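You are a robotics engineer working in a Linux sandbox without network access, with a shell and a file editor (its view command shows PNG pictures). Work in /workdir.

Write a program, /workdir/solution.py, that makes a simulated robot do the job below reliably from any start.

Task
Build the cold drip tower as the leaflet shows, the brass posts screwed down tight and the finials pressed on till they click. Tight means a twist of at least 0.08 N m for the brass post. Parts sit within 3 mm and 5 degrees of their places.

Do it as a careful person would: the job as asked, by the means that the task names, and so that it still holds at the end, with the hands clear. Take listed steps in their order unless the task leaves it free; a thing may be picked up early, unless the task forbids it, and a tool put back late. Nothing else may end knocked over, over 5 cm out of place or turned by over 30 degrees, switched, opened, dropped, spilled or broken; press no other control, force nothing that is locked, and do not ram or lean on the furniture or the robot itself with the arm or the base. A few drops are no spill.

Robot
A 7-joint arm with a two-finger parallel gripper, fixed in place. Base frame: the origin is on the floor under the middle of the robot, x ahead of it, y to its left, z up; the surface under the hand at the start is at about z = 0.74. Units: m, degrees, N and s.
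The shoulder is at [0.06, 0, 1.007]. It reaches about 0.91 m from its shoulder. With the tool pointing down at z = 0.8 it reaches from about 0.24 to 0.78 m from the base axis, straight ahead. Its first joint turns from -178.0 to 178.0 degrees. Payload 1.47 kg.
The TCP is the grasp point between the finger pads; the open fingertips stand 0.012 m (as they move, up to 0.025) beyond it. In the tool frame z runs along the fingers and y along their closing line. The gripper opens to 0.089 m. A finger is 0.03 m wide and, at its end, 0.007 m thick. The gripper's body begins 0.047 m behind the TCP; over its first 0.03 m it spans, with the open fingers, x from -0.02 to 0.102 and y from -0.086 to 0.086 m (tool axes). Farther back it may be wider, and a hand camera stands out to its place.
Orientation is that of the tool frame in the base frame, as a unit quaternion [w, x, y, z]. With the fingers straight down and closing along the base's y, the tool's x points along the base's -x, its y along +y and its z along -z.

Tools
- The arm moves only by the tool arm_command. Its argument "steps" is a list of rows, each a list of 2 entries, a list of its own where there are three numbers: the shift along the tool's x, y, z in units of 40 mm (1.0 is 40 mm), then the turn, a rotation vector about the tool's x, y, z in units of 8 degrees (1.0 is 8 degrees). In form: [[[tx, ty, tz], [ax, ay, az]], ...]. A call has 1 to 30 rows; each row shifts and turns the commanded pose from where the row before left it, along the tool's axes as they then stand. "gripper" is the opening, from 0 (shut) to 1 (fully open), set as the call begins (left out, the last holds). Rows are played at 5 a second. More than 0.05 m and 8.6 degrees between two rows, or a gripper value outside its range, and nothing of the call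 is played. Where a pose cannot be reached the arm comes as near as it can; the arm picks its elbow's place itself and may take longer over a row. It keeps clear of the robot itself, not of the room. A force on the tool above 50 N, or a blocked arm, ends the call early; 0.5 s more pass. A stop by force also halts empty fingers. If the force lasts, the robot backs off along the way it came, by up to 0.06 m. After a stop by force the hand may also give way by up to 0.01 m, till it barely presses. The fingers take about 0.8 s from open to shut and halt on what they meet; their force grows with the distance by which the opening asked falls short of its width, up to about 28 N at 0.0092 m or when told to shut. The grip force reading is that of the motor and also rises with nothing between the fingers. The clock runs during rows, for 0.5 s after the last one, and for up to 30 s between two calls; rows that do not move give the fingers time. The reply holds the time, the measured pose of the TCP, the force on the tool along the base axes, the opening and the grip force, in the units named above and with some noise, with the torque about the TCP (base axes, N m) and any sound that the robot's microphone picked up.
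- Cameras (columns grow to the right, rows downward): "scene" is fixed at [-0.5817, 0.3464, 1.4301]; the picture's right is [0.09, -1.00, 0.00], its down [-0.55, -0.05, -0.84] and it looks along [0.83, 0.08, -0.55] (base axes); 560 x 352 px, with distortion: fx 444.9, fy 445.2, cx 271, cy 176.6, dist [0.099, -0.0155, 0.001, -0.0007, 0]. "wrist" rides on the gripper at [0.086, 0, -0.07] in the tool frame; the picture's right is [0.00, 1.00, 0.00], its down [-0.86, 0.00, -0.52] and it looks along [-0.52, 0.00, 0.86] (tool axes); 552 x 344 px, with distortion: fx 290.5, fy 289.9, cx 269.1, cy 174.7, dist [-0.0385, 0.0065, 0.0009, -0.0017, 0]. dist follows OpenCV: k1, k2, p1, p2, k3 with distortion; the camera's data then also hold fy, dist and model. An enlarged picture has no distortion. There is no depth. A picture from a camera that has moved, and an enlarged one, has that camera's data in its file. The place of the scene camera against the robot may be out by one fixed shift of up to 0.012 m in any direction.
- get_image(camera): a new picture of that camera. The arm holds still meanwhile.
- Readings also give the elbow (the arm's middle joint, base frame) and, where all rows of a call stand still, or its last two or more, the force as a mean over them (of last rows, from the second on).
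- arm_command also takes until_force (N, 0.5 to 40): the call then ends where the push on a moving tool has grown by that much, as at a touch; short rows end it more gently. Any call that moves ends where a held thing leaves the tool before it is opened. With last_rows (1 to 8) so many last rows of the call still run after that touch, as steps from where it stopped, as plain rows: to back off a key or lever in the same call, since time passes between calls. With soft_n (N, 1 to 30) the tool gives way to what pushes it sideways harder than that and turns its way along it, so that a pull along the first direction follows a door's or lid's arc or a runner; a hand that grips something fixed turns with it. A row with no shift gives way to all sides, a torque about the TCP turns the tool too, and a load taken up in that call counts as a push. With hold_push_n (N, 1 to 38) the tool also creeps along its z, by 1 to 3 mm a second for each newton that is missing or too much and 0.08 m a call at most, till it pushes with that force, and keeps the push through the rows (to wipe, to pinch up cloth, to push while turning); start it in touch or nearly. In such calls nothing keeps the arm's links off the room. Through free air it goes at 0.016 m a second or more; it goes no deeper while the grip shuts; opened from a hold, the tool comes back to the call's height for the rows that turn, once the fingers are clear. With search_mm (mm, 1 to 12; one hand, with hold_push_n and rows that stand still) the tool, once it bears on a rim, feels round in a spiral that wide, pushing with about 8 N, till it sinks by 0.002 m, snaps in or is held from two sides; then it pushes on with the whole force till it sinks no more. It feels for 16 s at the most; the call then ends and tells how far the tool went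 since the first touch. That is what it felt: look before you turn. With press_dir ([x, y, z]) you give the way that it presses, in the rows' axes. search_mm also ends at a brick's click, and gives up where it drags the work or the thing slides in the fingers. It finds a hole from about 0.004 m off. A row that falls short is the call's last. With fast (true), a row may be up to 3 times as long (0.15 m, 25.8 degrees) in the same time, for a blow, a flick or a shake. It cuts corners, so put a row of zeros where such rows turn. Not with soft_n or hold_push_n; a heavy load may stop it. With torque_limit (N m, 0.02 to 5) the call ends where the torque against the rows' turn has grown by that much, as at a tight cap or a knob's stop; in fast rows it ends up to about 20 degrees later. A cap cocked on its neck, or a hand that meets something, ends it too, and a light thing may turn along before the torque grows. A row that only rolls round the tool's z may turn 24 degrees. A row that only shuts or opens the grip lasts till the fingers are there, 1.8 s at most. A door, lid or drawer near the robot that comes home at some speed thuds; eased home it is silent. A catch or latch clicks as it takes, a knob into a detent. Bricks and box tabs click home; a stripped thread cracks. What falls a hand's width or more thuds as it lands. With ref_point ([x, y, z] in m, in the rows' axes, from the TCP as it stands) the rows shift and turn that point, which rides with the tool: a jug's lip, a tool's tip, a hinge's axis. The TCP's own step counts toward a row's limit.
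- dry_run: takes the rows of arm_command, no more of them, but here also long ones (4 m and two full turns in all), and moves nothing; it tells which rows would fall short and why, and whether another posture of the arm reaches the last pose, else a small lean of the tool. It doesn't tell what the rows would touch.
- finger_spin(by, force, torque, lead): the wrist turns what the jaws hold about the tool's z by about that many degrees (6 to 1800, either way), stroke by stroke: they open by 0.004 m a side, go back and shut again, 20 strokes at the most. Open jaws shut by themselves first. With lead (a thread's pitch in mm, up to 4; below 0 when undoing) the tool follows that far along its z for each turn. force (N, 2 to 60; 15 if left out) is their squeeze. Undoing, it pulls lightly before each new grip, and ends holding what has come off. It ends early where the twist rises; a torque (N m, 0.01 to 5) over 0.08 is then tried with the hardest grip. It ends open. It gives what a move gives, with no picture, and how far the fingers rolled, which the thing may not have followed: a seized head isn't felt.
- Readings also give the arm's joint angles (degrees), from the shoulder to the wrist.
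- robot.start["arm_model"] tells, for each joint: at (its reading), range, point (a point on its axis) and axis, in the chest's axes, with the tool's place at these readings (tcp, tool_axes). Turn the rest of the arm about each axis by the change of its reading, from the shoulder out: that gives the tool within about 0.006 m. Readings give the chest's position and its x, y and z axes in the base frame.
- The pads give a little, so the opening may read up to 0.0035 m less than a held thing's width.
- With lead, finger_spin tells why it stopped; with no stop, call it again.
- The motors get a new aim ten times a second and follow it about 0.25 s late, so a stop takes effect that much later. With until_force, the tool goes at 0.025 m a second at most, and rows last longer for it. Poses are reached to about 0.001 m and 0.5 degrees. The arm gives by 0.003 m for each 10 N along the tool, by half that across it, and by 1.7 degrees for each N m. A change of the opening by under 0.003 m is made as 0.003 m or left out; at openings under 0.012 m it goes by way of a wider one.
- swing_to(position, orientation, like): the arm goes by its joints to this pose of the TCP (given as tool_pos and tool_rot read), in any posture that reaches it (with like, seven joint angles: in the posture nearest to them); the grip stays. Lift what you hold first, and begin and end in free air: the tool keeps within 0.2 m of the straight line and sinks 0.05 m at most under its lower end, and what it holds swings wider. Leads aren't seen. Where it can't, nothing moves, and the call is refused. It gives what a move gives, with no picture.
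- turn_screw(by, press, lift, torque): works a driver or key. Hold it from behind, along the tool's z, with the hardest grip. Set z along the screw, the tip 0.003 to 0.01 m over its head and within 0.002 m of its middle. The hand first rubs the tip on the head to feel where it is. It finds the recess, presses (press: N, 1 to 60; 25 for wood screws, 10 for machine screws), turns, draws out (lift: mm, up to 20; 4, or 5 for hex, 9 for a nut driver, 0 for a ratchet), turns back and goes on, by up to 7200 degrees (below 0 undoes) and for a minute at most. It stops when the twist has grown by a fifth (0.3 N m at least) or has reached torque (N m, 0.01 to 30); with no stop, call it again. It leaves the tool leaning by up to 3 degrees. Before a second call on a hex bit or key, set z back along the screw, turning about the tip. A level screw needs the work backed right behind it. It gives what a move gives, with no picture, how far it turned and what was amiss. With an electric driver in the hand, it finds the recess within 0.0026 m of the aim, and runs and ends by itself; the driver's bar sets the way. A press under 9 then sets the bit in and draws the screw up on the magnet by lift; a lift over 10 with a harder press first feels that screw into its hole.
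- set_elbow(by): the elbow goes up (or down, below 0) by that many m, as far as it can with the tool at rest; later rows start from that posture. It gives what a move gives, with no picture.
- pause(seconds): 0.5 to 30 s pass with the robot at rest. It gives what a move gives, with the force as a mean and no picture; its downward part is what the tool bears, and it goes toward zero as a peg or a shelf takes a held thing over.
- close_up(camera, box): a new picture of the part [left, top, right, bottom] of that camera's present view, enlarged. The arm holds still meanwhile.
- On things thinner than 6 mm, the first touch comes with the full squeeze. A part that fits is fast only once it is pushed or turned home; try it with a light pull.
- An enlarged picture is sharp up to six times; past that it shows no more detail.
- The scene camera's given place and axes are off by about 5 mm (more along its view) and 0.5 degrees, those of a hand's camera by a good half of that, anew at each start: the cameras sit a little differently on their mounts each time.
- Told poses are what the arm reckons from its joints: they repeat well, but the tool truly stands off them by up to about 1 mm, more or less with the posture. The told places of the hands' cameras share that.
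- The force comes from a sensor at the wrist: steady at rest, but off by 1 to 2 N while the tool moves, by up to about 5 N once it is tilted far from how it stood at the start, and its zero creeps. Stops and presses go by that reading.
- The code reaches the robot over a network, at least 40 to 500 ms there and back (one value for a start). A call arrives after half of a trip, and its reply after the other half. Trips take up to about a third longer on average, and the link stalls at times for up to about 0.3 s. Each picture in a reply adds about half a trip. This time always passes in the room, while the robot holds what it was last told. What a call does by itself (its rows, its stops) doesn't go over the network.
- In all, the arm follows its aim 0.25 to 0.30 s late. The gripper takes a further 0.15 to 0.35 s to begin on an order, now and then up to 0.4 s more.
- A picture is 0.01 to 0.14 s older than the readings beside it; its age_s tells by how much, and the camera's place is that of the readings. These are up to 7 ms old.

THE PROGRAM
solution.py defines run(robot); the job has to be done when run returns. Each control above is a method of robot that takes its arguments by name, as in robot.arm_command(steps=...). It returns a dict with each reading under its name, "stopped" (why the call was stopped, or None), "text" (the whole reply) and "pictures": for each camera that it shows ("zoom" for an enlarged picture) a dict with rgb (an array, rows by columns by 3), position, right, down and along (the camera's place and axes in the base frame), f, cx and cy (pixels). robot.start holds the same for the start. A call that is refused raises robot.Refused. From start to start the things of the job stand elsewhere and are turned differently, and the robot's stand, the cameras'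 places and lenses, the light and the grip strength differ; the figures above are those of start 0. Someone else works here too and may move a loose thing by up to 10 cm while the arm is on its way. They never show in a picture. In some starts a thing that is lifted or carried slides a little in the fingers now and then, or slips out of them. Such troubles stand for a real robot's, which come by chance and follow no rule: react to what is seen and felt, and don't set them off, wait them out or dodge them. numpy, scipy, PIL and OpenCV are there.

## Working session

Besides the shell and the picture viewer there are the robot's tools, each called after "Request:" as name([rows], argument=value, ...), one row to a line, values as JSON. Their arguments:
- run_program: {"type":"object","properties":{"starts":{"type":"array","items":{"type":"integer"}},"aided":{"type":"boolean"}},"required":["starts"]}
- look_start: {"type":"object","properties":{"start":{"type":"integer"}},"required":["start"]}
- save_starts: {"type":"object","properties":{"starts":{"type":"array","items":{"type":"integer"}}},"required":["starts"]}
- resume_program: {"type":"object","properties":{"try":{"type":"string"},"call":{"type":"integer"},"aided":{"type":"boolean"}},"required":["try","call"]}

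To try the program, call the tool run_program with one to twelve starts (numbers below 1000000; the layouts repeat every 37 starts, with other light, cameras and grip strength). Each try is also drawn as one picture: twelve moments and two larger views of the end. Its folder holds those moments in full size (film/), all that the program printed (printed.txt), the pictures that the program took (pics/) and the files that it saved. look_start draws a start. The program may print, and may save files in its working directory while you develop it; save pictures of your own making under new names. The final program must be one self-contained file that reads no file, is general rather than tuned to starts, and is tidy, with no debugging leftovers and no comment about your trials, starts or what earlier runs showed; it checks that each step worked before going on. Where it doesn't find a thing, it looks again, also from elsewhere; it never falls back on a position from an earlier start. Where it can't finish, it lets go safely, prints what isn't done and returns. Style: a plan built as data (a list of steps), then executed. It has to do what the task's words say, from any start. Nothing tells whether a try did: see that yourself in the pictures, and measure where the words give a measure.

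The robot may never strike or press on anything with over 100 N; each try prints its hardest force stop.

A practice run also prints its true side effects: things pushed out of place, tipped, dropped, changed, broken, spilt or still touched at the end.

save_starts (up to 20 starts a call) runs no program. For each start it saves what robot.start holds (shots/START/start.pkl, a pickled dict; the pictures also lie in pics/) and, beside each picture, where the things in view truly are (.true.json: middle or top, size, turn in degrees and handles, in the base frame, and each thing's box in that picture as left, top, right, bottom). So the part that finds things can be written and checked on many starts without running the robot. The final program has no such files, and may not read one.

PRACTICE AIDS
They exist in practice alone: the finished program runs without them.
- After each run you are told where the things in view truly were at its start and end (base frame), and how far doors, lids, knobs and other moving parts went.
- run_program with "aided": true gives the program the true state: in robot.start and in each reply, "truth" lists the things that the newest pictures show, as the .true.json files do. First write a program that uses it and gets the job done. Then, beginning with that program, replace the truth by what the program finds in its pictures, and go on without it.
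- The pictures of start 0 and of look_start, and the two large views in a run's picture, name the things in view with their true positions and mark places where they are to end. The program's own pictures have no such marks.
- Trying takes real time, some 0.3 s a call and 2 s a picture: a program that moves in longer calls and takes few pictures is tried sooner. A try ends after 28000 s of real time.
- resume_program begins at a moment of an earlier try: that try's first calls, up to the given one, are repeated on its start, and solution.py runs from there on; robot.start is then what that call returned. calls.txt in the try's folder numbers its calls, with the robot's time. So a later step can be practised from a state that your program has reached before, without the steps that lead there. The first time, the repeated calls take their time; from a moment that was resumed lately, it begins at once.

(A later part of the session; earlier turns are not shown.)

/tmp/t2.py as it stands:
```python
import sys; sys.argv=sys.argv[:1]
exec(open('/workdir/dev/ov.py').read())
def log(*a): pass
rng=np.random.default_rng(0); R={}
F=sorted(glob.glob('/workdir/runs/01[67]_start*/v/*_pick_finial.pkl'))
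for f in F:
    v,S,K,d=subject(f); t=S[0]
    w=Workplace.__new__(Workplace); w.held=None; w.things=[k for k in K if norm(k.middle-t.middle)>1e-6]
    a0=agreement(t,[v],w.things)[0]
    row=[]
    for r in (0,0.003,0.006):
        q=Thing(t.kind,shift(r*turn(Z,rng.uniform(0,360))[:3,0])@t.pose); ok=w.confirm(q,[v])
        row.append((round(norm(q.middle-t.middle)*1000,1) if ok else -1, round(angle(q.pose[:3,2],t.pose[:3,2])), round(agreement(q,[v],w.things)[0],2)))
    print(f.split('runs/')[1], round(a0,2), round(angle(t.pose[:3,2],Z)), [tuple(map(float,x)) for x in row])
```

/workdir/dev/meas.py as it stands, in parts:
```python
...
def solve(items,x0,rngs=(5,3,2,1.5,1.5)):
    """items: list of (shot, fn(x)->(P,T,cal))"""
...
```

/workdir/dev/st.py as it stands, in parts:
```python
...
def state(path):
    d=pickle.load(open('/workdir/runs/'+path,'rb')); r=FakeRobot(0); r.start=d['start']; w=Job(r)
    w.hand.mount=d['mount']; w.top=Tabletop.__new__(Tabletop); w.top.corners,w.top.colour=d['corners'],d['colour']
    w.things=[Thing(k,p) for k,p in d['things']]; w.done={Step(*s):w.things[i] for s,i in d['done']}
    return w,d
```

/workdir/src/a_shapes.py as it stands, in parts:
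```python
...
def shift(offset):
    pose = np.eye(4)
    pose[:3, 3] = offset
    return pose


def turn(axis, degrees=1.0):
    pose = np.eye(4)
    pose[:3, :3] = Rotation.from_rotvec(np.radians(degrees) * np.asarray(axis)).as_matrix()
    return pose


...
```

```bash
cd /workdir && cat src/g_build.py src/h_run.py
```

```text
class Job(Workplace):
    """The actions of the plan, and what to do when one of them goes wrong."""

    def goal(self, step):
        corner = np.eye(4) if step.corner is None else CORNERS[step.corner]
        return Thing(step.kind, self.base.pose @ corner @ shift(step.height * MM * Z))

    def part(self, step):
        """The part that an earlier step has put where this one works."""
        return next(part for put, part in self.done.items() if (put.kind, put.corner) == (step.kind, step.corner))

    def in_place(self, thing, step):
        goal = self.goal(step)
        off = (thing.pose[:3, 3] - goal.pose[:3, 3]) / MM
        turned = min(angle(thing.pose[:3, 0], twin[:3, 0]) for twin in twins(goal)) if goal.shape.period else 0
        return (norm(off[:2]) < 3 and -3.5 < off[2] < step.proud + 3
                and max(turned, angle(thing.pose[:3, 2], Z)) < 4 + step.proud)

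    # ---- close looks

    def sighting(self, step, views, others):
        """The part as the views show it at or over its place, or None."""
        part = self.goal(step)
        rises = np.outer(np.arange(-2, step.depth + 6), MM * Z)
        values = agreement(part, views, others, rises, 0.0015) - 3 * norm(rises)
        part.pose = shift(rises[values.argmax()]) @ part.pose
        fit([part], views, freedom((0.7, 0.7, 2), (1.5, 1.5, 1.5)), others)
        value = agreement(part, views, others)[0]
        log('   sighting', step.kind, round(value, 2), (part.pose[:3, 3] - self.goal(step).pose[:3, 3]) * 1000, round(angle(part.pose[:3, 2], Z), 1))  #DEV
        return part if value > (FAINT if self.in_place(part, step) else 0.55) else None

    def check_part(self, step, part):
        """Withdraws and makes sure that the part has stayed in its place; in doubt, by looks from all round."""
        self.withdraw()
        close_view, others = partial(self.hand.view, [part]), self.besides(part)
        views = [close_view()]
        seen = self.sighting(step, views, others)
        show(f'check', views[0], [seen or part], self)  #DEV
        if seen and not self.in_place(seen, step):
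            seen = self.sighting(step, self.views_round(part.middle, (50, 35, 20), close_view), others)
        if not (seen and self.in_place(seen, step)):
            raise self.surprise(part.middle, f"the {step.kind} isn't seen in its place")
        part.pose[:3, 3] = seen.pose[:3, 3]

    def seat(self, step):
        """The part's place, corrected by a close look at as much of the tower as the held part doesn't hide."""
        goal, tower = self.goal(step), self.tower
        under = [thing for thing in tower if thing.kind == step.onto and norm((thing.middle - goal.middle)[:2]) < 0.02]
        for thing in under:
            goal.pose[:2, 3] = (goal.pose[:2, 3] + thing.pose[:2, 3]) / 2
        view = self.hand.view([goal], 0.045)
        seen = [copy(thing) for thing in tower]
        others = self.besides(*tower)
        fit(seen, [view], freedom((0.6, 0.6, 0.4), (0, 0, 0.4)), others)
        values = [agreement(thing, [view], others + seen, fewest=0.12)[0] for thing in seen]
        goal.pose[:2] = (seen[0].pose @ inverse(tower[0].pose) @ goal.pose)[:2]
        log('   seat', np.sort(values)[:-4:-1], (goal.middle - self.goal(step).middle) * 1000)  #DEV
        show('seat', view, seen, self, others + seen)  #DEV
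        shown = sum(view.shows(contour(thing, view.eye, others + seen)[0]).sum() for thing in seen)
        if shown > 60 and max(values) < FAINT:
            raise self.surprise(self.base.middle, "the tower isn't seen where it was")
        return goal

    def measure_hold(self):
        """Brings the hold up to date, if the part is seen clearly in the fingers."""
        tool, (hold, first) = self.hand.tool, self.taken
        part = Thing(self.held.kind, tool @ inverse(hold.pose))
        view = self.hand.view([part], 0.02)
        downs = -np.linspace(tool[2, :3], first[2, :3], 1 + int(angle(tool[2, :3], first[2, :3]) / 20))
        seen, value = slid(part, view, tool @ hold.pinch, unit(downs * (X + Z)) @ tool[:3, :3].T)
        log('   in hand', round(value, 2), (seen.middle - part.middle) * 1000, Rotation.from_matrix(tool[:3, :3].T @ seen.pose[:3, :3] @ part.pose[:3, :3].T @ tool[:3, :3]).as_rotvec(degrees=True).round(1))  #DEV
        self.held = part; show('hand', view, [seen], self, [])  #DEV
        if value > FAINT:
            self.hold = replace(hold, pose=inverse(seen.pose) @ tool)
        self.check_grip()

    def release_pose(self, target):
        """The tool's pose, turned least from the present one, that has the held part as the target is."""
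        poses = twins(target)
        if not target.shape.period:
            lean = Rotation.align_vectors(target.pose[:3, 2], self.held.pose[:3, 2])[0].as_matrix()
            poses[:, :3, :3] = lean @ self.held.pose[:3, :3]
        return min(poses @ self.hold.pose, key=lambda tool: norm(rotation_vector(self.hand.tool, tool)))

    # ---- taking and leaving

    def close_in(self, tool):
        hover = tool @ shift(-BACK_OFF * Z)
        self.slide(hover)
        self.refuge = hover
        if self.feel(tool, TOUCH, 0.005) > 0.003:
            raise self.surprise(tool[:3, 3], "the fingers met something on their way")
        self.slide(tool)

    def pick(self, way):
        thing, hold, hand = way.source, way.hold, self.hand
        hover, views = way.grasp @ shift(-BACK_OFF * Z), []
        flat = angle((hover @ hand.camera)[:3, 3] - thing.middle, Z) > 55
        self.travel(shift(0.09 * flat * Z) @ hover, hold.wide)
        if flat:
            views.append(hand.view([thing], 0.02))
            self.slide(hover)
        views.append(hand.view([thing], 0.02))
        enough = FAINT if self.faults else SEEN
        found = self.confirm(thing, views) and agreement(thing, views[-1:], self.besides(thing))[0] > enough
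        show(f'pick', views[-1], [thing], self)  #DEV
        if not found:
            self.forget(thing)
            raise self.surprise(thing.middle, f"the {thing.kind} isn't seen where it was")
        tools = twins(thing) @ hold.pose
        grasp = min(tools, key=lambda tool: norm(rotation_vector(way.grasp, tool)))
        if np.isinf(Planner(self.arm, self.things).costs(grasp[None], hold, thing)[0]):
            raise Trouble(f"the {thing.kind} needs another hold")
        self.close_in(grasp)
        hand.grip(0)
        log('   gripped', round(hand.opening, 4), hold.width, hand.reading['force'])  #DEV
        if not -0.005 < hand.opening - hold.width < 0.002:
            hand.grip(hold.wide)
            raise self.surprise(thing.middle, f"the fingers didn't close on the {thing.kind} as meant")
        self.forget(thing)
        self.held, self.hold, self.refuge = Thing(thing.kind, hand.tool @ inverse(hold.pose)), hold, None
        self.taken, self.faults, self.pushes = (hold, hand.tool), 0, []
        self.move([[hand.tool, shift(0.025 * Z) @ hand.tool]], stride=0.006)

    def let_go(self, pose):
        """Opens the fingers; the part is then taken to rest in that pose."""
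        part, self.held = Thing(self.held.kind, pose), None
        self.things.append(part)
        self.hand.grip(self.hold.wide)
        self.refuge = self.hand.tool @ shift(-BACK_OFF * Z)
        return part

    def park(self, target, release):
        self.travel(shift(0.03 * Z) @ release)
        self.measure_hold()
        release = self.release_pose(target)
        self.slide(shift(0.02 * Z) @ release)
        if self.feel(shift(-0.008 * Z) @ release, TOUCH) > 0.014:
            raise self.surprise(target.middle, "something lies where the part was to rest")
        self.let_go(target.pose)
        self.withdraw()

    def set_aside(self):
        """Lays what is held on a free part of the table: at rest if the hold allows it, else as it is held."""
        planner, held = Planner(self.arm, self.things), self.held
        places = planner.parkings(held.kind, self.top)
        lowest = np.r_[held.middle[:2], held.skin[:, 2].min()]
        as_held = [Thing(held.kind, shift(np.r_[place.middle[:2], TABLE + rise] - lowest) @ held.pose)
                   for place in places[:1] + places[-1:] for rise in (0, 0.005)]
        way = planner.transfer([None], [self.hold], places) or planner.transfer([None], [self.hold], as_held)
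        if not way:
            raise Trouble(f"there is no room to lay the {held.kind} down")
        self.park(way.target, way.release)

    def way_to(self, goal, without=None):
        """How the held part, or else a loose one of the goal's kind, can go toward the goal; or None."""
        planner = Planner(self.arm, self.besides(self.held, without))
        parkings = planner.parkings(goal.kind, self.top)
        if self.held:
            return planner.way([None], [self.hold], goal, parkings)
        return planner.way([part for part in self.loose(goal.kind) if part is not without], holds(goal.kind), goal,
                           parkings)

    def push_clear(self, part, push):
        """Pushes a part out of a corner with the shut fingertips."""
        self.pushes.append(push.offset)
        self.travel(push.tool @ shift(-BACK_OFF * Z))
        self.close_in(push.tool)
        short = self.feel(shift(push.offset) @ push.tool, TOUCH, 0.005)
        log('   pushed clear', part.kind, push.offset * 1000, 'short', round(short * 1000), 'tilt', round(angle(push.tool[:3, 2], -Z)))  #DEV
        self.forget(part)
        self.doubt = part.middle + push.offset - short * unit(push.offset)
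        self.slide(push.tool, 0.01)

    def lay_aside(self, planner, part):
        """Moves a loose part to a roomy place; returns whether there was a way to."""
        if way := planner.transfer([part], holds(part.kind), planner.parkings(part.kind, self.top)):
            self.pick(way)
            self.park(way.target, way.release)
        return bool(way)

    def make_room(self, goal):
        """Lays aside what is held, or a neighbour that is in the hand's way; or pushes the part clear."""
        if self.held:
            return self.set_aside()
        planner, parts = Planner(self.arm, self.things), self.loose(goal.kind)
        apart = {thing: min(thing.distance(part.skin).min() for part in [*parts, goal])
                 for kind in GRIPS for thing in self.loose(kind) if thing not in parts[:1]}
        neighbours = sorted((thing for thing in apart if apart[thing] < 0.1), key=apart.get)
        for near in neighbours:
            if self.way_to(goal, without=near) and self.lay_aside(planner, near):
                return
        if not planner.transfer([None], holds(goal.kind), [goal]):
            raise self.surprise(goal.middle, f"there is no room for the hand where the {goal.kind} goes")
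        for part in parts:
            if np.ptp(part.skin[:, 2]) < 0.08 and (push := planner.push(part, self.top, self.pushes)):
                return self.push_clear(part, push)
        for near in neighbours:
            if self.lay_aside(planner, near):
                return

    def insert(self, step, release):
        hand, over = self.hand, shift((step.depth + 5) * MM * Z)
        self.travel(shift(0.022 * Z) @ over @ release)
        for _ in range(2):
            self.measure_hold()
            goal, planned = self.seat(step), release
            release = self.release_pose(goal)
            self.slide(over @ release, 0.01)
            if norm(release[:3, 3] - planned[:3, 3]) < 0.003:
                break
        self.refuge, beyond = hand.tool, shift(-0.008 * Z) @ release
        proud = self.feel(beyond, TOUCH, 0.003) / MM - 8
        log('   touch', round(proud, 1), (hand.tool[:3, 3] - release[:3, 3]) * 1000, hand.reading['force'], hand.reading['stopped'])  #DEV
        if missed := proud > step.depth - 3 > step.proud:
            hand.call("arm_command", steps=[hand.STILL] * 5, hold_push_n=8, search_mm=4,
                      press_dir=(-hand.tool[2, :3]).tolist())
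            self.check_grip()
            proud = (hand.tool[2, 3] - release[2, 3]) / MM
            log('   searched', round(proud, 1), (hand.tool[:3, 3] - release[:3, 3]) * 1000, hand.reading['force'], hand.reading['stopped'])  #DEV
        for force in (12, 20):
            if step.proud + 1.5 < proud < step.depth - 3:
                beyond = shift((release[2, 3] - 0.01 - hand.tool[2, 3]) * Z) @ hand.tool
                proud = self.feel(beyond, force, 0.003) / MM - 10
                log('   pushed', round(proud, 1), (hand.tool[:3, 3] - release[:3, 3]) * 1000, hand.reading['force'], hand.reading['stopped'])  #DEV
        if not -6 < proud < step.depth - 3:
            raise Trouble(f"the {step.kind} didn't go home")
        if step.corner is None and not missed:
            self.slide(shift(proud * MM * Z) @ release)
            log('   centred', (hand.tool[:3, 3] - release[:3, 3]) * 1000, hand.reading['force'])  #DEV
        return self.let_go(shift(np.clip(proud, 0, step.proud) * MM * Z) @ goal.pose)

    def reach(self, part, hold):
        """Hovers over a part of the tower; returns the tool's pose for that hold."""
        tool = Planner(self.arm, self.things).station(part, hold)[1]
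        if tool is None:
            raise self.surprise(part.middle, f"there is no room for the hand at the {part.kind}")
        self.travel(tool @ shift(-BACK_OFF * Z), hold.wide)
        return tool

    # ---- the actions of the plan

    def put(self, step):
        if self.held and (self.faults > 1 or self.held.kind != step.kind):
            self.set_aside()
        for part in self.loose(step.kind):
            if self.in_place(part, step):
                return part
        for _ in range(3):
            if not (self.held or self.loose(step.kind)):
                raise self.surprise(self.base.middle, f"no {step.kind} is found")
            goal = self.goal(step)
            if not (way := self.way_to(goal)):
                self.make_room(goal)
                raise Trouble(f"there was no room to take the {step.kind} to its place")
            log('  way', round(way.cost, 2), 'to goal' if way.target is goal else 'to parking', 'tilts', [t is not None and round(angle(t[:3, 2], -Z)) for t in (way.grasp, way.release)], way.hold.width)  #DEV
            if not self.held:
                self.pick(way)
            if way.target is goal:
                part = self.insert(step, way.release)
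                self.check_part(step, part)
                return part
            self.park(way.target, way.release)
        raise Trouble(f"the {step.kind} can't be turned the right way up")

    def screw(self, step):
        post, hold, hand = self.part(step), Hold.of(GRIPS[step.kind][0]), self.hand
        tool = self.reach(post, hold)
        tool[:2, 3] = self.seat(step).middle[:2]
        self.close_in(tool)
        for _ in range(3):
            reply = hand.call("finger_spin", by=1800, lead=1.25, torque=TIGHT, force=20)
            hand.asked = None
            log('   spin', reply['stopped'], (hand.tool[:3, 3] - tool[:3, 3]) * 1000, reply.get('fingers rolled'))  #DEV
            if tight := "rose to the torque" in reply["text"]:
                break
        hand.grip(hold.wide)
        self.refuge = hand.tool @ shift(-BACK_OFF * Z)
        if not tight:
            raise self.surprise(post.middle, "the post doesn't get tight")
        self.check_part(step, post)
        return post

    def press(self, step):
        finial, hand = self.part(step), self.hand
        tool = self.reach(finial, Hold.of(Grip(at(finial.shape.height / MM + 8), 0, 0, 0)))
        self.close_in(tool)
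        if self.feel(shift(-0.016 * Z) @ tool, TOUCH, 0.002) < 0.002:
            raise self.surprise(finial.middle, "the fingertips didn't meet the finial")
        log('   on finial', round((hand.tool[2, 3] - fingertip(0) - self.goal(step).pose[2, 3] - finial.shape.height) * 1000, 1))  #DEV
        for push in ({"steps": [hand.STILL] * 8, "hold_push_n": 24}, {"steps": [hand.STILL] * 8, "hold_push_n": 38},
                     {"steps": [[[0, 0, 0.025], [0, 0, 0]]] * 2 + [hand.STILL] * 3}):
            reply = hand.call("arm_command", **push)
            log('   pressed', round((hand.tool[2, 3] - fingertip(0) - self.goal(step).pose[2, 3] - finial.shape.height) * 1000, 1), hand.reading['force'])  #DEV
            if norm(reply["force"]) < 12:
                raise self.surprise(finial.middle, "the fingertips slid off the finial")
            if "snap" in reply["text"]:
                break
        else:
            if not self.faults:
                raise self.surprise(finial.middle, "no click was heard")
            print(f"The finial at corner {step.corner + 1} may not be home: it bears the hardest push without a click.")
        self.check_part(step, finial)
        return finial

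    # ---- carrying out the plan

    def take_stock(self, step, views, centre, radius, rounds):
        """Brings all that the views show up to date; the step's part is also looked for at its place."""
        self.check_things(views)
        goal = self.goal(step)
        if placed := in_sight(goal, views, []) > 1.2:
            for thing in self.things[:]:
                if thing.kind == step.kind and norm(thing.middle - goal.middle) < 0.04:
                    self.forget(thing)
        self.search(KINDS, views, centre, radius, rounds[:1])
        if placed and self.lacking(step.kind) and (part := self.sighting(step, views, self.things)):
            if not any(overlap(part, thing) for thing in self.loose(step.kind)):
                self.things.append(part)
        self.search(KINDS, views, centre, radius, rounds[1:])
        dump(f'again{self.hand.calls}', views, self, centre=centre)  #DEV

    def look_again(self, step):
        """Looks round the place in doubt and, if the step's part isn't found there, over the whole table."""
        centre, self.doubt, slants = self.doubt, None, (22, 0, -22)
        if norm(centre - self.base.middle) < 0.15:
            centre[2], slants = (TABLE + self.goal(step).middle[2]) / 2, (40, 22, 0)
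        views = self.views_round(centre, slants, self.wide_view)
        self.take_stock(step, views, centre, 0.25, STRICT_ROUNDS if self.faults > 2 else ROUNDS)
        if self.lacking(step.kind):
            self.surveys += 1
            self.take_stock(step, self.survey(7 * (self.surveys % 3 - 1)), self.arm.foot, WHOLE_TABLE, ROUNDS)

    def inspect(self):
        """Looks at the finished tower; a part that has left its place counts as not put."""
        views = self.views_round(self.base.middle + 0.16 * Z, (50, 35, 20), lambda: self.hand.view(self.tower))
        dump('final', views, self)  #DEV
        self.check_things(views)

    def carry_out(self, plan):
        attempts = Counter()
        while step := next((step for step in plan if step not in self.done), None):
            attempts[step] += 1
            if attempts[step] > ATTEMPTS:
                return
            log('STEP', describe(step), 't', self.hand.reading['t'], 'real', round(time.time() - _T0), 'calls', self.hand.calls)  #DEV
            try:
                self.withdraw()
                if self.doubt is not None:
                    self.look_again(step)
                if all(earlier in self.done for earlier in plan[:plan.index(step)]):
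                    self.done[step] = part = getattr(self, step.action)(step)
                    part.pose[2, 3] = min(part.pose[2, 3], self.goal(step).pose[2, 3] + step.proud * MM)
                if len(self.done) == len(plan):
                    self.inspect()
            except Trouble as trouble:
                print(f"Trying to {describe(step)}: {trouble}.")
                log('TROUBLE', trouble)  #DEV
                self.faults += 1
                if self.faults > 1 and self.doubt is None:
                    self.doubt = self.base.middle
            save(self)  #DEV

    def stand_clear(self):
        """Lets go of what is held, on the table or else on what is below, and takes the hand away."""
        with suppress(Trouble):
            if self.held:
                self.set_aside()
        with suppress(Trouble):
            if self.held:
                self.feel(shift((TABLE - self.hand.tool[2, 3]) * Z) @ self.hand.tool, TOUCH)
                self.let_go(self.held.pose)
            self.withdraw()


def run(robot):
    job = Job(robot)
    try:
        job.begin()
        save(job)  #DEV
        job.carry_out(PLAN)
    except Trouble as trouble:
        print(f"Can't begin: {trouble}.")
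    job.stand_clear()
    left = [describe(step) for step in PLAN if step not in job.done]
    print(f"Not done: {'; '.join(left)}." if left else "The tower is built.")
    log('END', left[:1], 'real', round(time.time() - _T0), 'cpu', round(time.process_time()), 'rss', resource.getrusage(resource.RUSAGE_SELF).ru_maxrss // 1024)  #DEV
```

```bash
cd /workdir && cat src/d_motion.py
```

```text
# ---------------------------------------------------------------- the arm and the room round it

class Trouble(Exception):
    """Something did not go as meant; the step may be tried again."""


class Arm:
    """The arm's kinematics, for postures with the elbow up and the joints well within their ranges."""
    LOWEST = np.array([-170, -55, 0, 24, -110, 12, -180])
    HIGHEST = np.array([170, 100, 0, 158, 110, 155, 180])
    ROLL_LIMIT = 162

    def __init__(self, start):
        model, chest = start["arm_model"], np.array(start["chest axes"]).T
        self.at = np.array(model["at"])
        self.points = np.array(model["point"]) @ chest.T + start["chest position"]
        self.axes = unit(np.array(model["axis"]) @ chest.T)
        self.tcp = chest @ model["tcp"] + start["chest position"]
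        self.tool_axes = Rotation.from_matrix(chest @ np.array(model["tool_axes"]).T).as_matrix()
        self.foot = np.r_[self.points[0, :2], TABLE]

    def forward(self, joints):
        """For each set of joint angles: the tool's pose, a point on each joint's axis, and those axes."""
        rotation, offset = np.tile(np.eye(3), (len(joints), 1, 1)), np.zeros((len(joints), 3))
        points, axes = [], []
        for point, axis, change in zip(self.points, self.axes, np.radians(joints - self.at).T[..., None, None]):
            points.append(rotation @ point + offset)
            axes.append(rotation @ axis)
            skew = np.cross(np.eye(3), axis)
            rotation = rotation @ (np.eye(3) + np.sin(change) * skew + (1 - np.cos(change)) * (skew @ skew))
            offset = points[-1] - rotation @ point
        tools = np.tile(np.eye(4), (len(joints), 1, 1))
        tools[:, :3, :3], tools[:, :3, 3] = rotation @ self.tool_axes, rotation @ self.tcp + offset
        return tools, np.stack(points, 1), np.stack(axes, 1)

    def solve(self, tools):
        """Joint angles for the tool's poses, and whether they reach them (whatever the last joint's range)."""
        place, way, used = tools[:, :3, 3], tools[:, :3, 2], [0, 1, 3, 4, 5]
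        wrist = place - 0.2 * way - self.foot
        joints = np.tile([0.0, 15, 0, 100, 0, 65, 0], (len(tools), 1))
        joints[:, 0] = np.degrees(np.arctan2(wrist[:, 1], wrist[:, 0]))
        for _ in range(16):
            now, points, axes = self.forward(joints)
            error = np.hstack([place - now[:, :3, 3], 0.3 * (way - now[:, :3, 2])])
            if np.abs(error).max(initial=0) < 1e-4:
                break
            slope = np.concatenate([np.cross(axes, now[:, None, :3, 3] - points),
                                    0.3 * np.cross(axes, now[:, None, :3, 2])], 2)[:, used]
            step = np.linalg.solve(slope @ slope.transpose(0, 2, 1) + 1e-4 * np.eye(5), slope @ error[..., None])
            joints[:, used] += np.degrees(step / np.maximum(1, np.abs(step).max(1, keepdims=True) / 0.4))[..., 0]
            joints = joints.clip(self.LOWEST, self.HIGHEST)
        along_x, along_y, _ = np.einsum("nij,ni->jn", now[:, :3, :3], tools[:, :3, 0])
        joints[:, 6] = np.degrees(np.arctan2(along_y, along_x))
        return joints, norm(error) < 0.001

    def forearm(self, joints):
        """Balls (x, y, z, radius) that fill the forearm and the wrist."""
        _, points, axes = self.forward(joints)
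        centres = [points[:, 4] - back * axes[:, 4] for back in np.arange(0.05, 0.36, 0.05)]
        centres += [points[:, 5] + side * axes[:, 5] for side in (-0.035, 0.035)]
        return np.dstack([np.stack(centres, 1), np.full((len(joints), len(centres)), 0.065)])


def hand_balls(opening):
    """Balls (x, y, z, radius) that fill the hand, in the tool frame."""
    rim = [(0, -40), (0, -32), (0, -24), (0, -16), (0, -8), (0, 0), (3.5, 0), (7.2, 0), (8, -7), (8, -14), (13, -19),
           (13, -27), (14, -36)]
    pads = finger_sections(opening, np.array(rim) * MM, 5).reshape(-1, 3)
    half, tip = opening / 2 / MM, fingertip(opening) / MM
    quarter = [(6, half + 13, tip - 48, 13), (6, half + 22, tip - 60, 13), (0, 38 + 0.72 * half, -68, 19),
               (10, 8, -59, 14), (10, 25, -59, 14), (10, 42, -59, 14), (0, 25, -85, 33), (0, 15, -120, 42)]
    balls = [(x * a, y * b, z, r) for x, y, z, r in quarter for a in (-1, 1) for b in (-1, 1)]
    balls += [(0, 0, -160, 48), (0, 0, -200, 52), (0, 0, -245, 56), (0, 0, -280, 50), (62, 0, -98, 16)]
    balls += [(x, y, z, r) for x, z, r in ((88, -78, 25), (-47, -82, 21), (-47, -108, 21)) for y in (-7, 7)]
    return np.vstack([np.pad(pads, ((0, 0), (0, 1))), np.unique(balls, axis=0) * MM])


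def gaps(arm, tools, balls, obstacles):
    """For each pose of the tool: its joint angles, whether it is reached, and the gaps to the table and obstacles."""
    joints, reached = arm.solve(tools)
    forearm = arm.forearm(joints)
    centres = np.hstack([carry(tools, balls[:, :3]), forearm[..., :3]])
    radii = np.hstack([np.tile(balls[:, 3], (len(tools), 1)), forearm[..., 3]])
    columns = [(centres[..., 2] - radii).min(1) - TABLE]
    for obstacle in [Thing("robot", shift(arm.foot)), *obstacles]:
        distances = norm(centres - obstacle.middle) - obstacle.shape.size / 2 - radii
        near = distances < 0.04
        distances[near] = obstacle.distance(centres[near]) - radii[near]
        columns.append(distances.min(1))
    return joints, reached, np.column_stack(columns)


def paced(path, stride):
    """Poses along a path, one row apart, closer together at its ends."""
    path = np.array(path)
    rotations = Rotation.from_matrix(path[:, :3, :3])
    turned = np.degrees((rotations[:-1].inv() * rotations[1:]).magnitude())
    marks = np.r_[0, np.cumsum(np.maximum(norm(np.diff(path[:, :3, 3], axis=0)) / stride, turned / 8) + 1e-6)]
    sizes = np.r_[0.5, np.ones(int(marks[-1])), 0.5] if marks[-1] > 0.3 else np.ones(1)
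    at = (np.cumsum(sizes) / sizes.sum() * marks[-1]).clip(0, marks[-1])
    poses = np.array([shift([np.interp(mark, marks, path[:, i, 3]) for i in range(3)]) for mark in at])
    poses[:, :3, :3] = Slerp(marks, rotations)(at).as_matrix()
    return list(poses)


def raised(arm, path, needed, balls, obstacles, floor):
    """The path as one arch, at least as high as needed and clear of the obstacles; None if the arm can't follow it."""
    path = path.copy()
    for _ in range(30):
        arch = np.minimum(np.maximum.accumulate(needed), np.maximum.accumulate(needed[::-1])[::-1])
        path[:, 2, 3] = np.maximum(needed, uniform_filter1d(maximum_filter1d(arch, 3), 3))
        _, reached, gap = gaps(arm, path, balls, obstacles)
        short = np.maximum(floor - gap[:, 0], 0.02 * (gap[:, 2:] < 0.02).any(1))
        if short.max() < 0.001:
            return path if reached[1:].all() and gap[1:, 1].min() > 0 else None
        needed = np.where(short > 0, path[:, 2, 3] + short, needed)
    return None


def route(arm, start, joints, goal, balls, obstacles, floor):
    """Three legs (up, across, down) with the joints turning evenly, and as low as can be; or None."""
    (last,), (reached,) = arm.solve(goal[None])
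    if not reached or abs(last[6]) > arm.ROLL_LIMIT + 8:
        return None
    path = arm.forward(np.linspace(joints, last, 3 + int(np.abs(last - joints) @ [9, 9, 3, 9, 4, 4, 2] / 20)))[0]
    path[0], path[-1] = start, goal
    heights = path[:, 2, 3]
    low = np.r_[heights[0], np.full(len(path) - 2, min(heights[0], heights[-1])), heights[-1]]
    for needed in (low, heights):
        if (across := raised(arm, path, needed, balls, obstacles, floor)) is not None:
            return [[start, across[0]], across, [across[-1], goal]]
    return None


class Hand:
    """The robot's controls and its latest readings."""
    STILL = [[0, 0, 0], [0, 0, 0]]

    def __init__(self, robot):
        self.robot, self.reading = robot, robot.start
        self.arm = Arm(robot.start)
        self.lens = robot.start["pictures"]["wrist"]
        self.camera = inverse(self.tool) @ camera_pose(self.lens)
        self.mount, self.asked = np.eye(4), None

    def call(self, control, **arguments):
        try:
            reply = getattr(self.robot, control)(**arguments)
        except self.robot.Refused as refusal:
            raise Trouble(f"{control} was refused: {refusal}") from None
        self.reading = {**self.reading, **reply}
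        self.calls = getattr(self, 'calls', 0) + 1  #DEV
        if 'heard' in reply['text']: log('   HEARD', reply.get('heard'), control)  #DEV
        return reply

    @property
    def tool(self):
        pose = shift(self.reading["tool_pos"])
        pose[:3, :3] = Rotation.from_quat(self.reading["tool_rot"], scalar_first=True).as_matrix()
        return pose

    @property
    def opening(self):
        return self.reading["opening"]

    @property
    def joints(self):
        return np.array(self.reading["joint angles"])

    def rows(self, poses):
        return [[((after[:3, 3] - before[:3, 3]) @ before[:3, :3] / 0.04).tolist(),
                 (rotation_vector(before, after) / 8).tolist()] for before, after in zip([self.tool, *poses], poses)]

    def follow(self, legs, stride=0.045, **options):
        """Plays the legs and waits for the arm to settle; stops at the first call that ends early."""
        rows = self.rows([pose for leg in legs for pose in paced(leg, stride)]) + [self.STILL] * 2
        for first in range(0, len(rows), 30):
            reply = self.call("arm_command", steps=rows[first:first + 30], **options)
            if reply["stopped"]:
                break
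        return reply

    def grip(self, opening):
        if opening != self.asked:
            self.call("arm_command", steps=[self.STILL] * 4, gripper=min(1.0, opening / WIDEST))
            self.asked = opening

    def raise_elbow(self):
        elbow = self.arm.forward(self.arm.solve(self.tool[None])[0])[1][0, 3]
        if norm(elbow - self.reading["elbow"]) > 0.035:
            self.call("set_elbow", by=0.3)

    def picture(self, middle=(0.5, 0.5), share=1.0):
        """An undistorted picture of that share of the wrist camera's view."""
        size = np.array(self.lens["rgb"].shape[1::-1]) - 1
        share = np.clip(share, 1 / 6, 1)
        low = np.clip(np.subtract(middle, share / 2), 0, 1 - share)
        box = [int(edge) for edge in np.r_[low * size, (low + share) * size]]
        return self.call("close_up", camera="wrist", box=box)["pictures"]["zoom"]

    def view(self, things, margin=0.012):
        """A view enlarged on the things."""
        camera = self.tool @ self.camera
        local = (np.vstack([thing.skin for thing in things]) - camera[:3, 3]) @ camera[:3, :3]
        corners = np.vstack([(local[:, :2] + side) / local[:, 2:].clip(0.02) for side in (-margin, margin)])
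        pixels = corners * self.lens["f"] + [self.lens["cx"], self.lens["cy"]]
        shares = (pixels / self.lens["rgb"].shape[1::-1]).clip(0, 1)
        picture = self.picture((shares.min(0) + shares.max(0)) / 2, np.ptp(shares, axis=0).max())
        return View(picture, self.tool, self.opening, self.mount)

    def wide_view(self):
        """All that the camera sees, in double detail."""
        whole, tiles = self.picture(), [self.picture(corner, 0.53) for corner in product((0, 1), (0, 1))]
        return View(stitched(whole, tiles), self.tool, self.opening, self.mount)

    def looking(self, point, azimuth, slant, distance):
        """The tool's pose that puts the camera that far from the point, looking at it."""
        camera = shift(point) @ turn(Z, azimuth) @ turn(Y, slant) @ shift(distance * Z) @ turn(unit(X - Y), 180)
        return camera @ inverse(self.camera)
```

```bash
cd /workdir && cat src/f_job.py; cat dev/reach.py; cat dev/ed.py; cat dev/st.py; cat dev/res.sh; cat dev/lg.sh; cat dev/sum.sh
```

```text
# ---------------------------------------------------------------- the plan

# Lengths in mm: the height of the part's foot in the finished tower, how far it slides over or into the part
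# that it goes onto, and how far it may still stand proud after the step.
Step = namedtuple("Step", "action kind corner height onto depth proud", defaults=[0])
PLAN = [
    *(step for corner in range(3) for step in (Step("put", "brass post", corner, 24, "base", 13, 8),
                                               Step("screw", "brass post", corner, 24, "base", 13))),
    Step("put", "flask", None, 24, "base", 6),
    Step("put", "walnut yoke", None, 112, "brass post", 23),
    Step("put", "brew cylinder", None, 109, "walnut yoke", 15),
    Step("put", "sieve", None, 144, "brew cylinder", 34),
    Step("put", "spreader", None, 179, "sieve", 8),
    *(Step("put", "black post", corner, 124, "brass post", 11) for corner in range(3)),
    Step("put", "maple yoke", None, 229, "black post", 23),
    *(step for corner in range(3) for step in (Step("put", "finial", corner, 241, "black post", 11, 5),
                                               Step("press", "finial", corner, 241, "black post", 11))),
    Step("put", "valve", None, 211, "maple yoke", 30),
    Step("put", "water cylinder", None, 250, "valve", 10),
    Step("put", "lid", None, 311, "water cylinder", 7),
]
ATTEMPTS = 10
TIGHT = 0.12
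TOUCH = 5

# Rings of views round the robot: radius, azimuths, slant, distance.
SURVEY = [(0.64, np.linspace(-66, 106, 8), -10, 0.43), (0.25, np.linspace(95, -55, 6), 22, 0.5)]
WHOLE_TABLE = 0.95
# Views of the base that show how the camera sits on its mount: azimuth, slant, distance, shift to the side.
CALIBRATION = [(145, 50, 0.3, 0.05), (-145, 8, 0.28, -0.05), (-120, 31, 0.25, 0.07), (-60, 31, 0.35, -0.12),
               (0, 31, 0.25, -0.05), (60, 31, 0.35, 0.12), (120, 31, 0.25, 0)]
# Rounds of a search: the least agreement, and whether things are taken to stand as usual, to lie, or to lean.
ROUNDS = [(0.7, 0), (0.55, 0), (0.55, 1), (SEEN, 1), (SEEN, 2), (0.45, 0)]
STRICT_ROUNDS = [(0.7, 0), (0.7, 1)]


def describe(step):
    return f"{step.action} the {step.kind}" + ("" if step.corner is None else f" at corner {step.corner + 1}")


class Blocked(Trouble):
    """The hand can't get there; nothing has moved."""


class Workplace:
    """What stands where and what the hand holds; moves and looks that keep this up to date."""

    def __init__(self, robot):
        self.hand = Hand(robot)
        self.arm = self.hand.arm
        self.things, self.done, self.pushes = [], {}, []
        self.faults = self.surveys = 0
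        self.top = self.held = self.hold = self.taken = self.doubt = self.refuge = None

    @property
    def base(self):
        for thing in self.things:
            if thing.kind == "base":
                return thing
        raise Trouble("the base isn't found")

    @property
    def tower(self):
        return [self.base, *dict.fromkeys(self.done.values())]

    def loose(self, kind):
        return [thing for thing in self.things if thing.kind == kind and thing not in self.done.values()]

    def lacking(self, kind):
        return KINDS[kind].count - sum(thing.kind == kind for thing in [*self.things, self.held] if thing)

    def besides(self, *things):
        return [thing for thing in [*self.things, self.held] if thing and thing not in things]

    def forget(self, thing):
        self.things.remove(thing)
        self.done = {step: part for step, part in self.done.items() if part is not thing}

    def bearing(self, point):
        return azimuth_of(point - self.arm.foot)

    def surprise(self, point, words):
        """The trouble to raise when things near the point need a new look."""
        self.doubt = np.r_[point[:2], TABLE]
        return Trouble(words)

    # ---- moving

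    def check_grip(self):
        """Follows the held part with the tool. One that has slipped is gone, or caught again where it is thinner."""
        part, hand = self.held, self.hand
        if not part:
            return
        part.pose = hand.tool @ inverse(self.hold.pose)
        if hand.opening < self.hold.width - 0.006:
            hand.call("pause", seconds=1)
            log('   LOST', part.kind, part.middle, 'foot', round(part.skin[:, 2].min() - TABLE, 3), 'inset', round(self.top.inset(part.middle), 3), 'from tower', round(norm((part.middle - self.base.middle)[:2]), 3), 'opening', hand.opening)  #DEV
            if hand.opening < 0.004:
                self.held = None
                raise self.surprise(part.middle, f"the {part.kind} slipped out of the fingers")
            self.hold = self.hold.sunk(part.shape, unit(-hand.tool[2, :3] * (X + Z)), hand.opening + 0.001)
            self.taken, part.pose = (self.hold, hand.tool), hand.tool @ inverse(self.hold.pose)
            raise Trouble(f"the {part.kind} slid through the fingers")

    def move(self, legs, **options):
        stopped = self.hand.follow(legs, **options)["stopped"]
        self.check_grip()
        if stopped:
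            raise self.surprise(self.hand.tool[:3, 3], f"the arm was stopped ({stopped})")

    def slide(self, goal, stride=0.02):
        """Goes straight to the goal and makes sure that it is there."""
        for enough in (0.0005, 0.0008, 0.002, 0.003):
            miss = max(norm(self.hand.tool[:3, 3] - goal[:3, 3]), 0.001 * norm(rotation_vector(self.hand.tool, goal)))
            if miss < enough:
                return
            if enough > 0.001:
                log('   slide miss', round(miss, 4), self.hand.joints)  #DEV
                self.hand.raise_elbow()
            self.move([[self.hand.tool, goal]], stride=stride)
        raise Trouble("the arm fell short")

    def feel(self, goal, force, stride=0.004):
        """Goes toward the goal till it meets that force; returns how far short of it the tool has stayed."""
        way = unit(goal[:3, 3] - self.hand.tool[:3, 3])
        self.hand.follow([[self.hand.tool, goal]], stride, until_force=force)
        self.check_grip()
        return (goal[:3, 3] - self.hand.tool[:3, 3]) @ way

    def withdraw(self):
        """Goes back the way it came, if the hand is among things."""
        if self.refuge is not None:
            refuge, self.refuge = self.refuge, None
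            self.move([[self.hand.tool, refuge]], stride=0.012)

    def hazard(self, legs):
        """How much could go wrong if the held part fell on the way: from high up, near the edge, onto the tower."""
        tools = np.array([pose for leg in legs for pose in paced(leg, 0.01)])
        places = (tools @ inverse(self.hold.pose))[:, :3, 3]
        over = norm((places - self.base.middle)[:, :2]) < 0.11
        return ((places[:, 2] - TABLE + 0.02) * (1 + 8 * np.exp(-self.top.inset(places) / 0.05) + 2 * over)).sum()

    def carrying_route(self, goal):
        """The least hazardous way for the held part: direct, or low to some place beside the tower first."""
        start, arm = self.hand.tool, self.arm
        load = carry(inverse(self.hold.pose), self.held.shape.skin)
        balls = np.vstack([hand_balls(self.hand.opening), np.pad(load, ((0, 0), (0, 1)))])
        floor = 0.09 if any(map(self.lacking, KINDS)) else 0.025
        routes = [route(arm, start, self.hand.joints, goal, balls, self.things, floor)]
        for azimuth in range(0, 360, 45) if goal[2, 3] > start[2, 3] + 0.08 else ():
            spot = self.base.middle + 0.18 * turn(Z, azimuth)[:3, 0]
            via = shift(spot - carry(goal, load).mean(0) + 0.04 * Z) @ goal
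            if first := route(arm, start, self.hand.joints, via, balls, self.things, floor):
                via = first[1][-1]
                second = route(arm, via, arm.solve(via[None])[0][0], goal, balls, self.things, floor)
                routes.append(second and first[:2] + second)
        return min(filter(None, routes), key=self.hazard, default=None)

    def travel(self, goal, opening=0.0):
        """Goes to the goal over all that stands in the way; an empty hand takes that opening."""
        self.withdraw()
        hand = self.hand
        balls = hand_balls(hand.opening if self.held else opening)
        column = np.array([shift(rise * Z) @ goal for rise in (0, 0.03, 0.06)])
        if gaps(self.arm, column, balls, self.things)[2].min() < 0:
            raise Blocked("there is no room for the hand")
        legs = self.carrying_route(goal) if self.held else route(
            self.arm, hand.tool, hand.joints, goal, np.vstack([balls, hand_balls(hand.opening)]), self.things,
            0.16 if self.loose("leaflet") else 0.27)
        if legs is None:
            raise Blocked("there is no free way for the hand")
        if self.held: log('   carry', len(legs), round(self.hazard(legs), 2))  #DEV
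        hand.raise_elbow()
        self.move(legs[:-1], stride=0.03 if self.held else 0.045)
        hand.raise_elbow()
        if not self.held:
            hand.grip(opening)
        self.move([[hand.tool, goal]], stride=0.03)

    # ---- looking

    def wide_view(self):
        view = self.hand.wide_view()
        return view.without([self.held]) if self.held else view

    def views_from(self, choices, take):
        """A view from the first free pose of each choice."""
        views = []
        for poses in choices:
            for pose in poses:
                try:
                    self.travel(pose)
                except Blocked:
                    continue
                views.append(take())
                break
        return views

    def survey(self, offset):
        return self.views_from(
            ([self.hand.looking(self.arm.foot + radius * turn(Z, azimuth)[:3, 0], azimuth, slant, distance + more)
              for more in (0, 0.06, 0.12)]
             for radius, azimuths, slant, distance in SURVEY for azimuth in azimuths + offset), self.wide_view)

    def views_round(self, point, slants, take):
        return self.views_from(
            ([self.hand.looking(point, self.bearing(point) + share * azimuth, slant, distance) @ shift(-0.04 * X)
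              for share, slant, distance in product((1, 1.4, 0.5), slants, (0.32, 0.4, 0.48))]
             for azimuth in (-110, 0, 110)), take)

    def calibrate(self, enough):
        """Finds the camera's true place on the hand, and with it the base's studs."""
        base, hand = self.base, self.hand
        views = self.views_from(
            ([hand.looking(base.middle, self.bearing(base.middle) + azimuth, slant * share, distance) @ shift(side * Y)
              for share in (1, 0.6)] for azimuth, slant, distance, side in CALIBRATION),
            lambda: hand.view([base], 0.02))
        best = best_calibration(base, views)
        log('calibrated', len(views), round(best.value, 3), best.mount[:3, 3] * 1000, rotation_vector(np.eye(4), best.mount))  #DEV
        dump('cal', views, self)  #DEV
        if len(views) < 3 or best.value < enough:
            raise Trouble("the base isn't seen clearly")
        base.pose, hand.mount = best.base.pose, best.mount

    def search(self, kinds, views, centre, radius, rounds):
        """Adds the lacking things that the views show."""
        for (least, oddness), kind in product(rounds, kinds):
            if self.lacking(kind) and not (oddness and (SHAPES[kind].period or kind == "cup")):
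                tilts = [USUAL_TILTS.get(kind, [0]), SHAPES[kind].stable_tilts, range(12, 180, 12)][oddness]
                rises = (-0.024, -0.012, 0, 0.01) if oddness == 2 else (0,)
                search = Search(kind, views, self.top, self.things, fallen=oddness > 0)
                self.things += search.find(centre, radius, tilts, self.lacking(kind), least, rises)
                log(' search', kind, least, oddness, self.lacking(kind), [round(float(v), 2) for v, _ in search.matches[:6]])  #DEV

    def find_base(self):
        """Surveys the table till the base is seen clearly; returns the survey's views, with the camera's true place."""
        for offset, enough in ((0, 0.9), (12, 0.85), (-6, 0.7)):
            views = self.survey(offset)
            self.top, self.things = Tabletop(views), []
            self.search(["base", "leaflet"], views, self.arm.foot, WHOLE_TABLE, [(0.3, 0)])
            try:
                self.calibrate(enough)
            except Trouble as trouble:
                print(f"Looking again: {trouble}.")
                continue
            for view in views:
                view.pose = view.told @ self.hand.mount
            return views
        raise Trouble("the base isn't found")

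    def begin(self):
        """Finds all things; if one isn't seen clearly, it starts anew with more views."""
        views = self.find_base()
        for leaflet in self.loose("leaflet"):
            if Search("leaflet", views, self.top, [self.base]).match(leaflet) < 0.6:
                self.forget(leaflet)
        self.search(KINDS, views, self.arm.foot, WHOLE_TABLE, ROUNDS[:2])
        if lacking := [kind for kind in KINDS if self.lacking(kind)]:
            print(f"Looking again for: {', '.join(lacking)}.")
            views += self.survey(6)
            self.things = [self.base]
            self.search(KINDS, views, self.arm.foot, WHOLE_TABLE, ROUNDS)
        dump('survey', views, self)  #DEV

    def confirm(self, thing, views):
        """Whether the views show a loose thing about where it was; its pose is brought up to date."""
        trial, others = copy(thing), self.besides(thing)
        realign(trial, views, others, 0.008)
        value = settle(trial, views, others, 3, 0.3)
        log('   confirm', thing.kind, round(value, 2), (trial.middle - thing.middle) * 1000)  #DEV
        if value > FAINT:
            realign(trial, views, others, 0.002)
            thing.pose = trial.pose
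        return value > FAINT

    def follow_tower(self, views):
        """Brings the place of the base, and of all that is built on it, up to date if it has clearly changed."""
        tower, others, base = self.tower, self.besides(*self.tower), copy(self.base)

        def moved(pose):
            return [Thing(thing.kind, pose @ inverse(tower[0].pose) @ thing.pose) for thing in tower]

        def likeness(pose):
            parts = moved(pose)
            return np.mean([agreement(part, views, parts + others)[0] for part in parts[:4]])

        for span in (0.012, 0.004):
            realign(base, views, others + tower[1:], span)
        if agreement(base, views, others + tower[1:])[0] < 0.6:
            found = Search("base", views, self.top, others).find(base.middle, 0.15, [0], 1, FAINT)
            base = found[0] if found else base
        place = shift(base.middle - tower[0].middle) @ tower[0].pose
        trial = moved(max((place @ turn(Z, yaw) for yaw in range(-60, 60, 2)), key=likeness))
        fit(trial, views, LEVEL, others)
        log('   tower', round(likeness(tower[0].pose), 2), round(likeness(trial[0].pose), 2), (trial[0].middle - self.base.middle) * 1000, rotation_vector(self.base.pose, trial[0].pose))  #DEV
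        if likeness(trial[0].pose) > max(SEEN, likeness(tower[0].pose) + 0.05):
            for thing, seen in zip(tower, trial):
                thing.pose = seen.pose

    def check_things(self, views):
        """Forgets the things that the views should show and don't."""
        if in_sight(self.base, views, []) > 1.5:
            self.follow_tower(views)
        for thing in self.besides(self.held, self.base):
            if in_sight(thing, views, self.besides(thing)) > 1.2:
                if thing in self.done.values():
                    there = agreement(thing, views, self.things, slack=0.002)[0] > GONE
                    log('   built', thing.kind, agreement(thing, views, self.things, slack=0.002))  #DEV
                else:
                    there = self.confirm(thing, views)
                if not there:
                    self.forget(thing)
exec(open('/workdir/dev/st.py').read())
w,d=state('028_start23/s/'+sorted(os.listdir('/workdir/runs/028_start23/s'))[0])
w2,_=state('028_start24/s/132.pkl'); print('false post inset',w2.top.inset(np.array([.9575,-.1465,.74])), w2.arm.foot,w.arm.foot)
for x,y in ((.36,0),(.51,-.14),(.56,.01),(.56,-.14),(.61,-.14)):
    w.things=[Thing('base',shift([x,y,TABLE])),Thing('leaflet',shift([x+.22,y,TABLE])@turn(Z,-90))]; w.done={}; row=[]
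    for st in PLAN:
        g=w.goal(st); pl=Planner(w.arm,w.things)
        if st.action=='put':
            H=[h for h in holds(st.kind) if h.cost<MAKESHIFT and (st.kind=='finial' or angle(h.pose[:3,2],-Z)<50)][::1+2*(st.kind=='finial')]
            R=[pl.station(g,h) for h in H]; ok=[r for r in R if r[1] is not None]
            row.append(f"{st.kind[:4]} {len(ok)}/{len(H)}"+('' if any(angle(r[1][:3,2],-Z)<1 for r in ok) else '!'))
            w.things.append(g); w.done[st]=g
        else:
            p=w.part(st); h=Hold.of(GRIPS[st.kind][0]) if st.action=='screw' else Hold.of(Grip(at(37),0,0,0))
            row.append(f"{st.action[0].upper()} {pl.station(p,h)[0]:.1f}")
    print((x,y),', '.join(row),flush=True)
import re
def sub(f,a,b):
    f='/workdir/src/'+[x for x in __import__('os').listdir('/workdir/src') if x.startswith(f) and x.endswith('.py')][0]
    s=open(f).read(); assert s.count(a)==1,(f,a,s.count(a)); open(f,'w').write(s.replace(a,b))
def between(f,a,b,new):
    """replace from the start of a up to (not including) b"""
    f='/workdir/src/'+[x for x in __import__('os').listdir('/workdir/src') if x.startswith(f) and x.endswith('.py')][0]
    s=open(f).read(); assert s.count(a)==1,(f,a,s.count(a)); i=s.index(a); j=s.index(b,i+1) if b else len(s); open(f,'w').write(s[:i]+new+s[j:])
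import sys; sys.argv=sys.argv[:1]
exec(open('/workdir/dev/t2.py').read())
def state(path):
    d=pickle.load(open('/workdir/runs/'+path,'rb')); r=FakeRobot(0); r.start=d['start']; w=Job(r)
    w.hand.mount=d['mount']; w.top=Tabletop.__new__(Tabletop); w.top.corners,w.top.colour=d['corners'],d['colour']
    w.things=[Thing(k,p) for k,p in d['things']]; w.done={Step(*s):w.things[i] for s,i in d['done']}
    return w,d
#!/bin/bash
# res.sh RUN CALL
cat > /tmp/res.py <<F

def run(robot):
    job = restore(robot, '/workdir/runs/$1/s/$2.pkl')
    job.carry_out(PLAN)
    job.stand_clear()
    print('left', [describe(step) for step in PLAN if step not in job.done])
F
/workdir/build.sh /tmp/res.py
#!/bin/bash
# lg.sh RUN [from-pattern] [n]
grep -v "^ search\|slide miss\|^joint\|^elbow\|^chest\|^strokes\|^stopped\|^fing\|^open\|^ft_\|truth-est" /workdir/runs/$1/log.txt | sed -n "/${2:-.}/,\$p" | sed 's/stopped in row [0-9]*: the force on the tool changed.*/F/; s/  */ /g; s/0000000[0-9]*//' | cut -c1-190 | head -${3:-60}
#!/bin/bash
# sum.sh RUNPREFIX
for d in /workdir/runs/$1_start*; do echo "$(basename $d) tight $(grep -c 'spin.*rose to the torque' $d/log.txt) snap $(grep -c 'HEARD snap' $d/log.txt) heard [$(grep HEARD $d/log.txt | grep -v snap | awk '{print $2}' | sort | uniq -c | tr -s ' \n' ' ')] lost $(grep -c LOST $d/log.txt) searched $(grep -c '  searched' $d/log.txt) pushed $(grep -c '  pushed' $d/log.txt) parks $(grep -c 'to parking' $d/log.txt) $(grep END $d/log.txt)"; done
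```

```bash
cd /workdir && cat runs/027_start25/printed.txt | head -30; ls runs/027_start25; tail -5 runs/027_start25/calls.txt | cut -c1-200; ls shots | tr '\n' ' '
```

```text
Trying to press the finial at corner 1: there is no room for the hand at the finial.
Trying to press the finial at corner 1: there is no room for the hand at the finial.
Trying to press the finial at corner 1: there is no room for the hand at the finial.
Trying to press the finial at corner 1: there is no room for the hand at the finial.
Trying to press the finial at corner 1: there is no room for the hand at the finial.
Trying to press the finial at corner 1: there is no room for the hand at the finial.
Trying to press the finial at corner 1: there is no room for the hand at the finial.
Trying to press the finial at corner 1: there is no room for the hand at the finial.
Trying to press the finial at corner 1: there is no room for the hand at the finial.
Trying to press the finial at corner 1: there is no room for the hand at the finial.
Not done: press the finial at corner 1; put the finial at corner 2; press the finial at corner 2; put the finial at corner 3; press the finial at corner 3; put the valve; put the water cylinder; put the lid.
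calls.txt
film.png
printed.txt
solution.py
611 1235.5 s close_up
612 1235.7 s close_up
613 1235.9 s close_up
614 1236.1 s close_up
615 1236.3 s close_up
0 1 10 11 12 13 14 15 16 17 18 19 2 3 4 5 6 7 8 9 
```

```bash
cd /workdir && cat > /tmp/r2.py <<'E'
exec(open('/workdir/dev/st.py').read())
w,d=state('028_start23/s/'+sorted(os.listdir('/workdir/runs/028_start23/s'))[0])
print(w.arm.foot, w.hand.robot.start['arm_model']['range'])
# envelope for vertical & leaning tool
for lean in (0,10,20,30):
    print('lean',lean)
    for z in (0.85,0.9,0.95,1.0,1.03,1.06,1.1,1.15,1.2):
        rs=np.arange(0.15,0.85,0.01)
        tools=np.array([shift(w.arm.foot*[1,1,0]+[r,0,z])@turn(Y,-lean)@turn(X,180) for r in rs])
        j,ok=w.arm.solve(tools)
        print(z, rs[ok].min().round(2), rs[ok].max().round(2), j[ok][-1].round())
E
python3 /tmp/r2.py
```

```text
[0.0601 0.0002 0.74  ] [[-175.0, 175.0], [-116.0, 118.0], [-175.0, 175.0], [-3.0, 181.0], [-175.0, 175.0], [-95.0, 178.0], [-175.0, 175.0]]
lean 0
0.85 0.32 0.71 [-0. 62.  0. 41.  0. 77.  0.]
0.9 0.29 0.7 [-0. 57.  0. 42.  0. 81.  0.]
0.95 0.25 0.69 [-0. 54.  0. 39.  0. 87.  0.]
1.0 0.22 0.67 [-0. 48.  0. 41.  0. 91.  0.]
1.03 0.22 0.66 [-0. 47.  0. 38.  0. 95.  0.]
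1.06 0.21 0.65 [ -0.  48.   0.  30.   0. 102.   0.]
1.1 0.2 0.62 [ -0.  38.   0.  40.   0. 101.   0.]
1.15 0.17 0.59 [ -0.  36.   0.  35.   0. 109.   0.]
1.2 0.15 0.55 [ -0.  32.   0.  32.   0. 116.   0.]
lean 10
0.85 0.36 0.76 [-0. 68.  0. 33.  0. 69.  0.]
0.9 0.34 0.75 [-0. 61.  0. 37.  0. 72.  0.]
0.95 0.31 0.74 [-0. 58.  0. 34.  0. 78.  0.]
1.0 0.26 0.72 [-0. 51.  0. 39.  0. 80.  0.]
1.03 0.26 0.71 [-0. 49.  0. 37.  0. 84.  0.]
1.06 0.26 0.7 [-0. 50.  0. 30.  0. 90.  0.]
1.1 0.24 0.68 [-0. 48.  0. 27.  0. 95.  0.]
1.15 0.22 0.64 [-0. 35.  0. 40.  0. 95.  0.]
1.2 0.19 0.6 [ -0.  29.   0.  40.   0. 101.   0.]
lean 20
0.85 0.41 0.8 [-0. 70.  0. 34.  0. 57.  0.]
0.9 0.39 0.79 [-0. 62.  0. 40.  0. 58.  0.]
0.95 0.36 0.78 [-0. 57.  0. 40.  0. 63.  0.]
1.0 0.32 0.77 [-0. 56.  0. 34.  0. 70.  0.]
1.03 0.3 0.76 [-0. 53.  0. 33.  0. 73.  0.]
1.06 0.3 0.75 [-0. 54.  0. 28.  0. 78.  0.]
1.1 0.29 0.73 [-0. 48.  0. 31.  0. 81.  0.]
1.15 0.27 0.7 [-0. 42.  0. 33.  0. 85.  0.]
1.2 0.25 0.66 [-0. 33.  0. 38.  0. 89.  0.]
lean 30
0.85 0.68 0.83 [-0. 69.  0. 41.  0. 41.  0.]
0.9 0.6 0.83 [-0. 67.  0. 36.  0. 47.  0.]
0.95 0.42 0.82 [-0. 60.  0. 40.  0. 50.  0.]
1.0 0.38 0.81 [-0. 57.  0. 38.  0. 56.  0.]
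1.03 0.35 0.8 [-0. 53.  0. 39.  0. 58.  0.]
1.06 0.33 0.79 [-0. 51.  0. 38.  0. 61.  0.]
1.1 0.33 0.77 [-0. 45.  0. 42.  0. 63.  0.]
1.15 0.32 0.75 [-0. 44.  0. 35.  0. 71.  0.]
1.2 0.3 0.72 [-0. 40.  0. 33.  0. 77.  0.]
```

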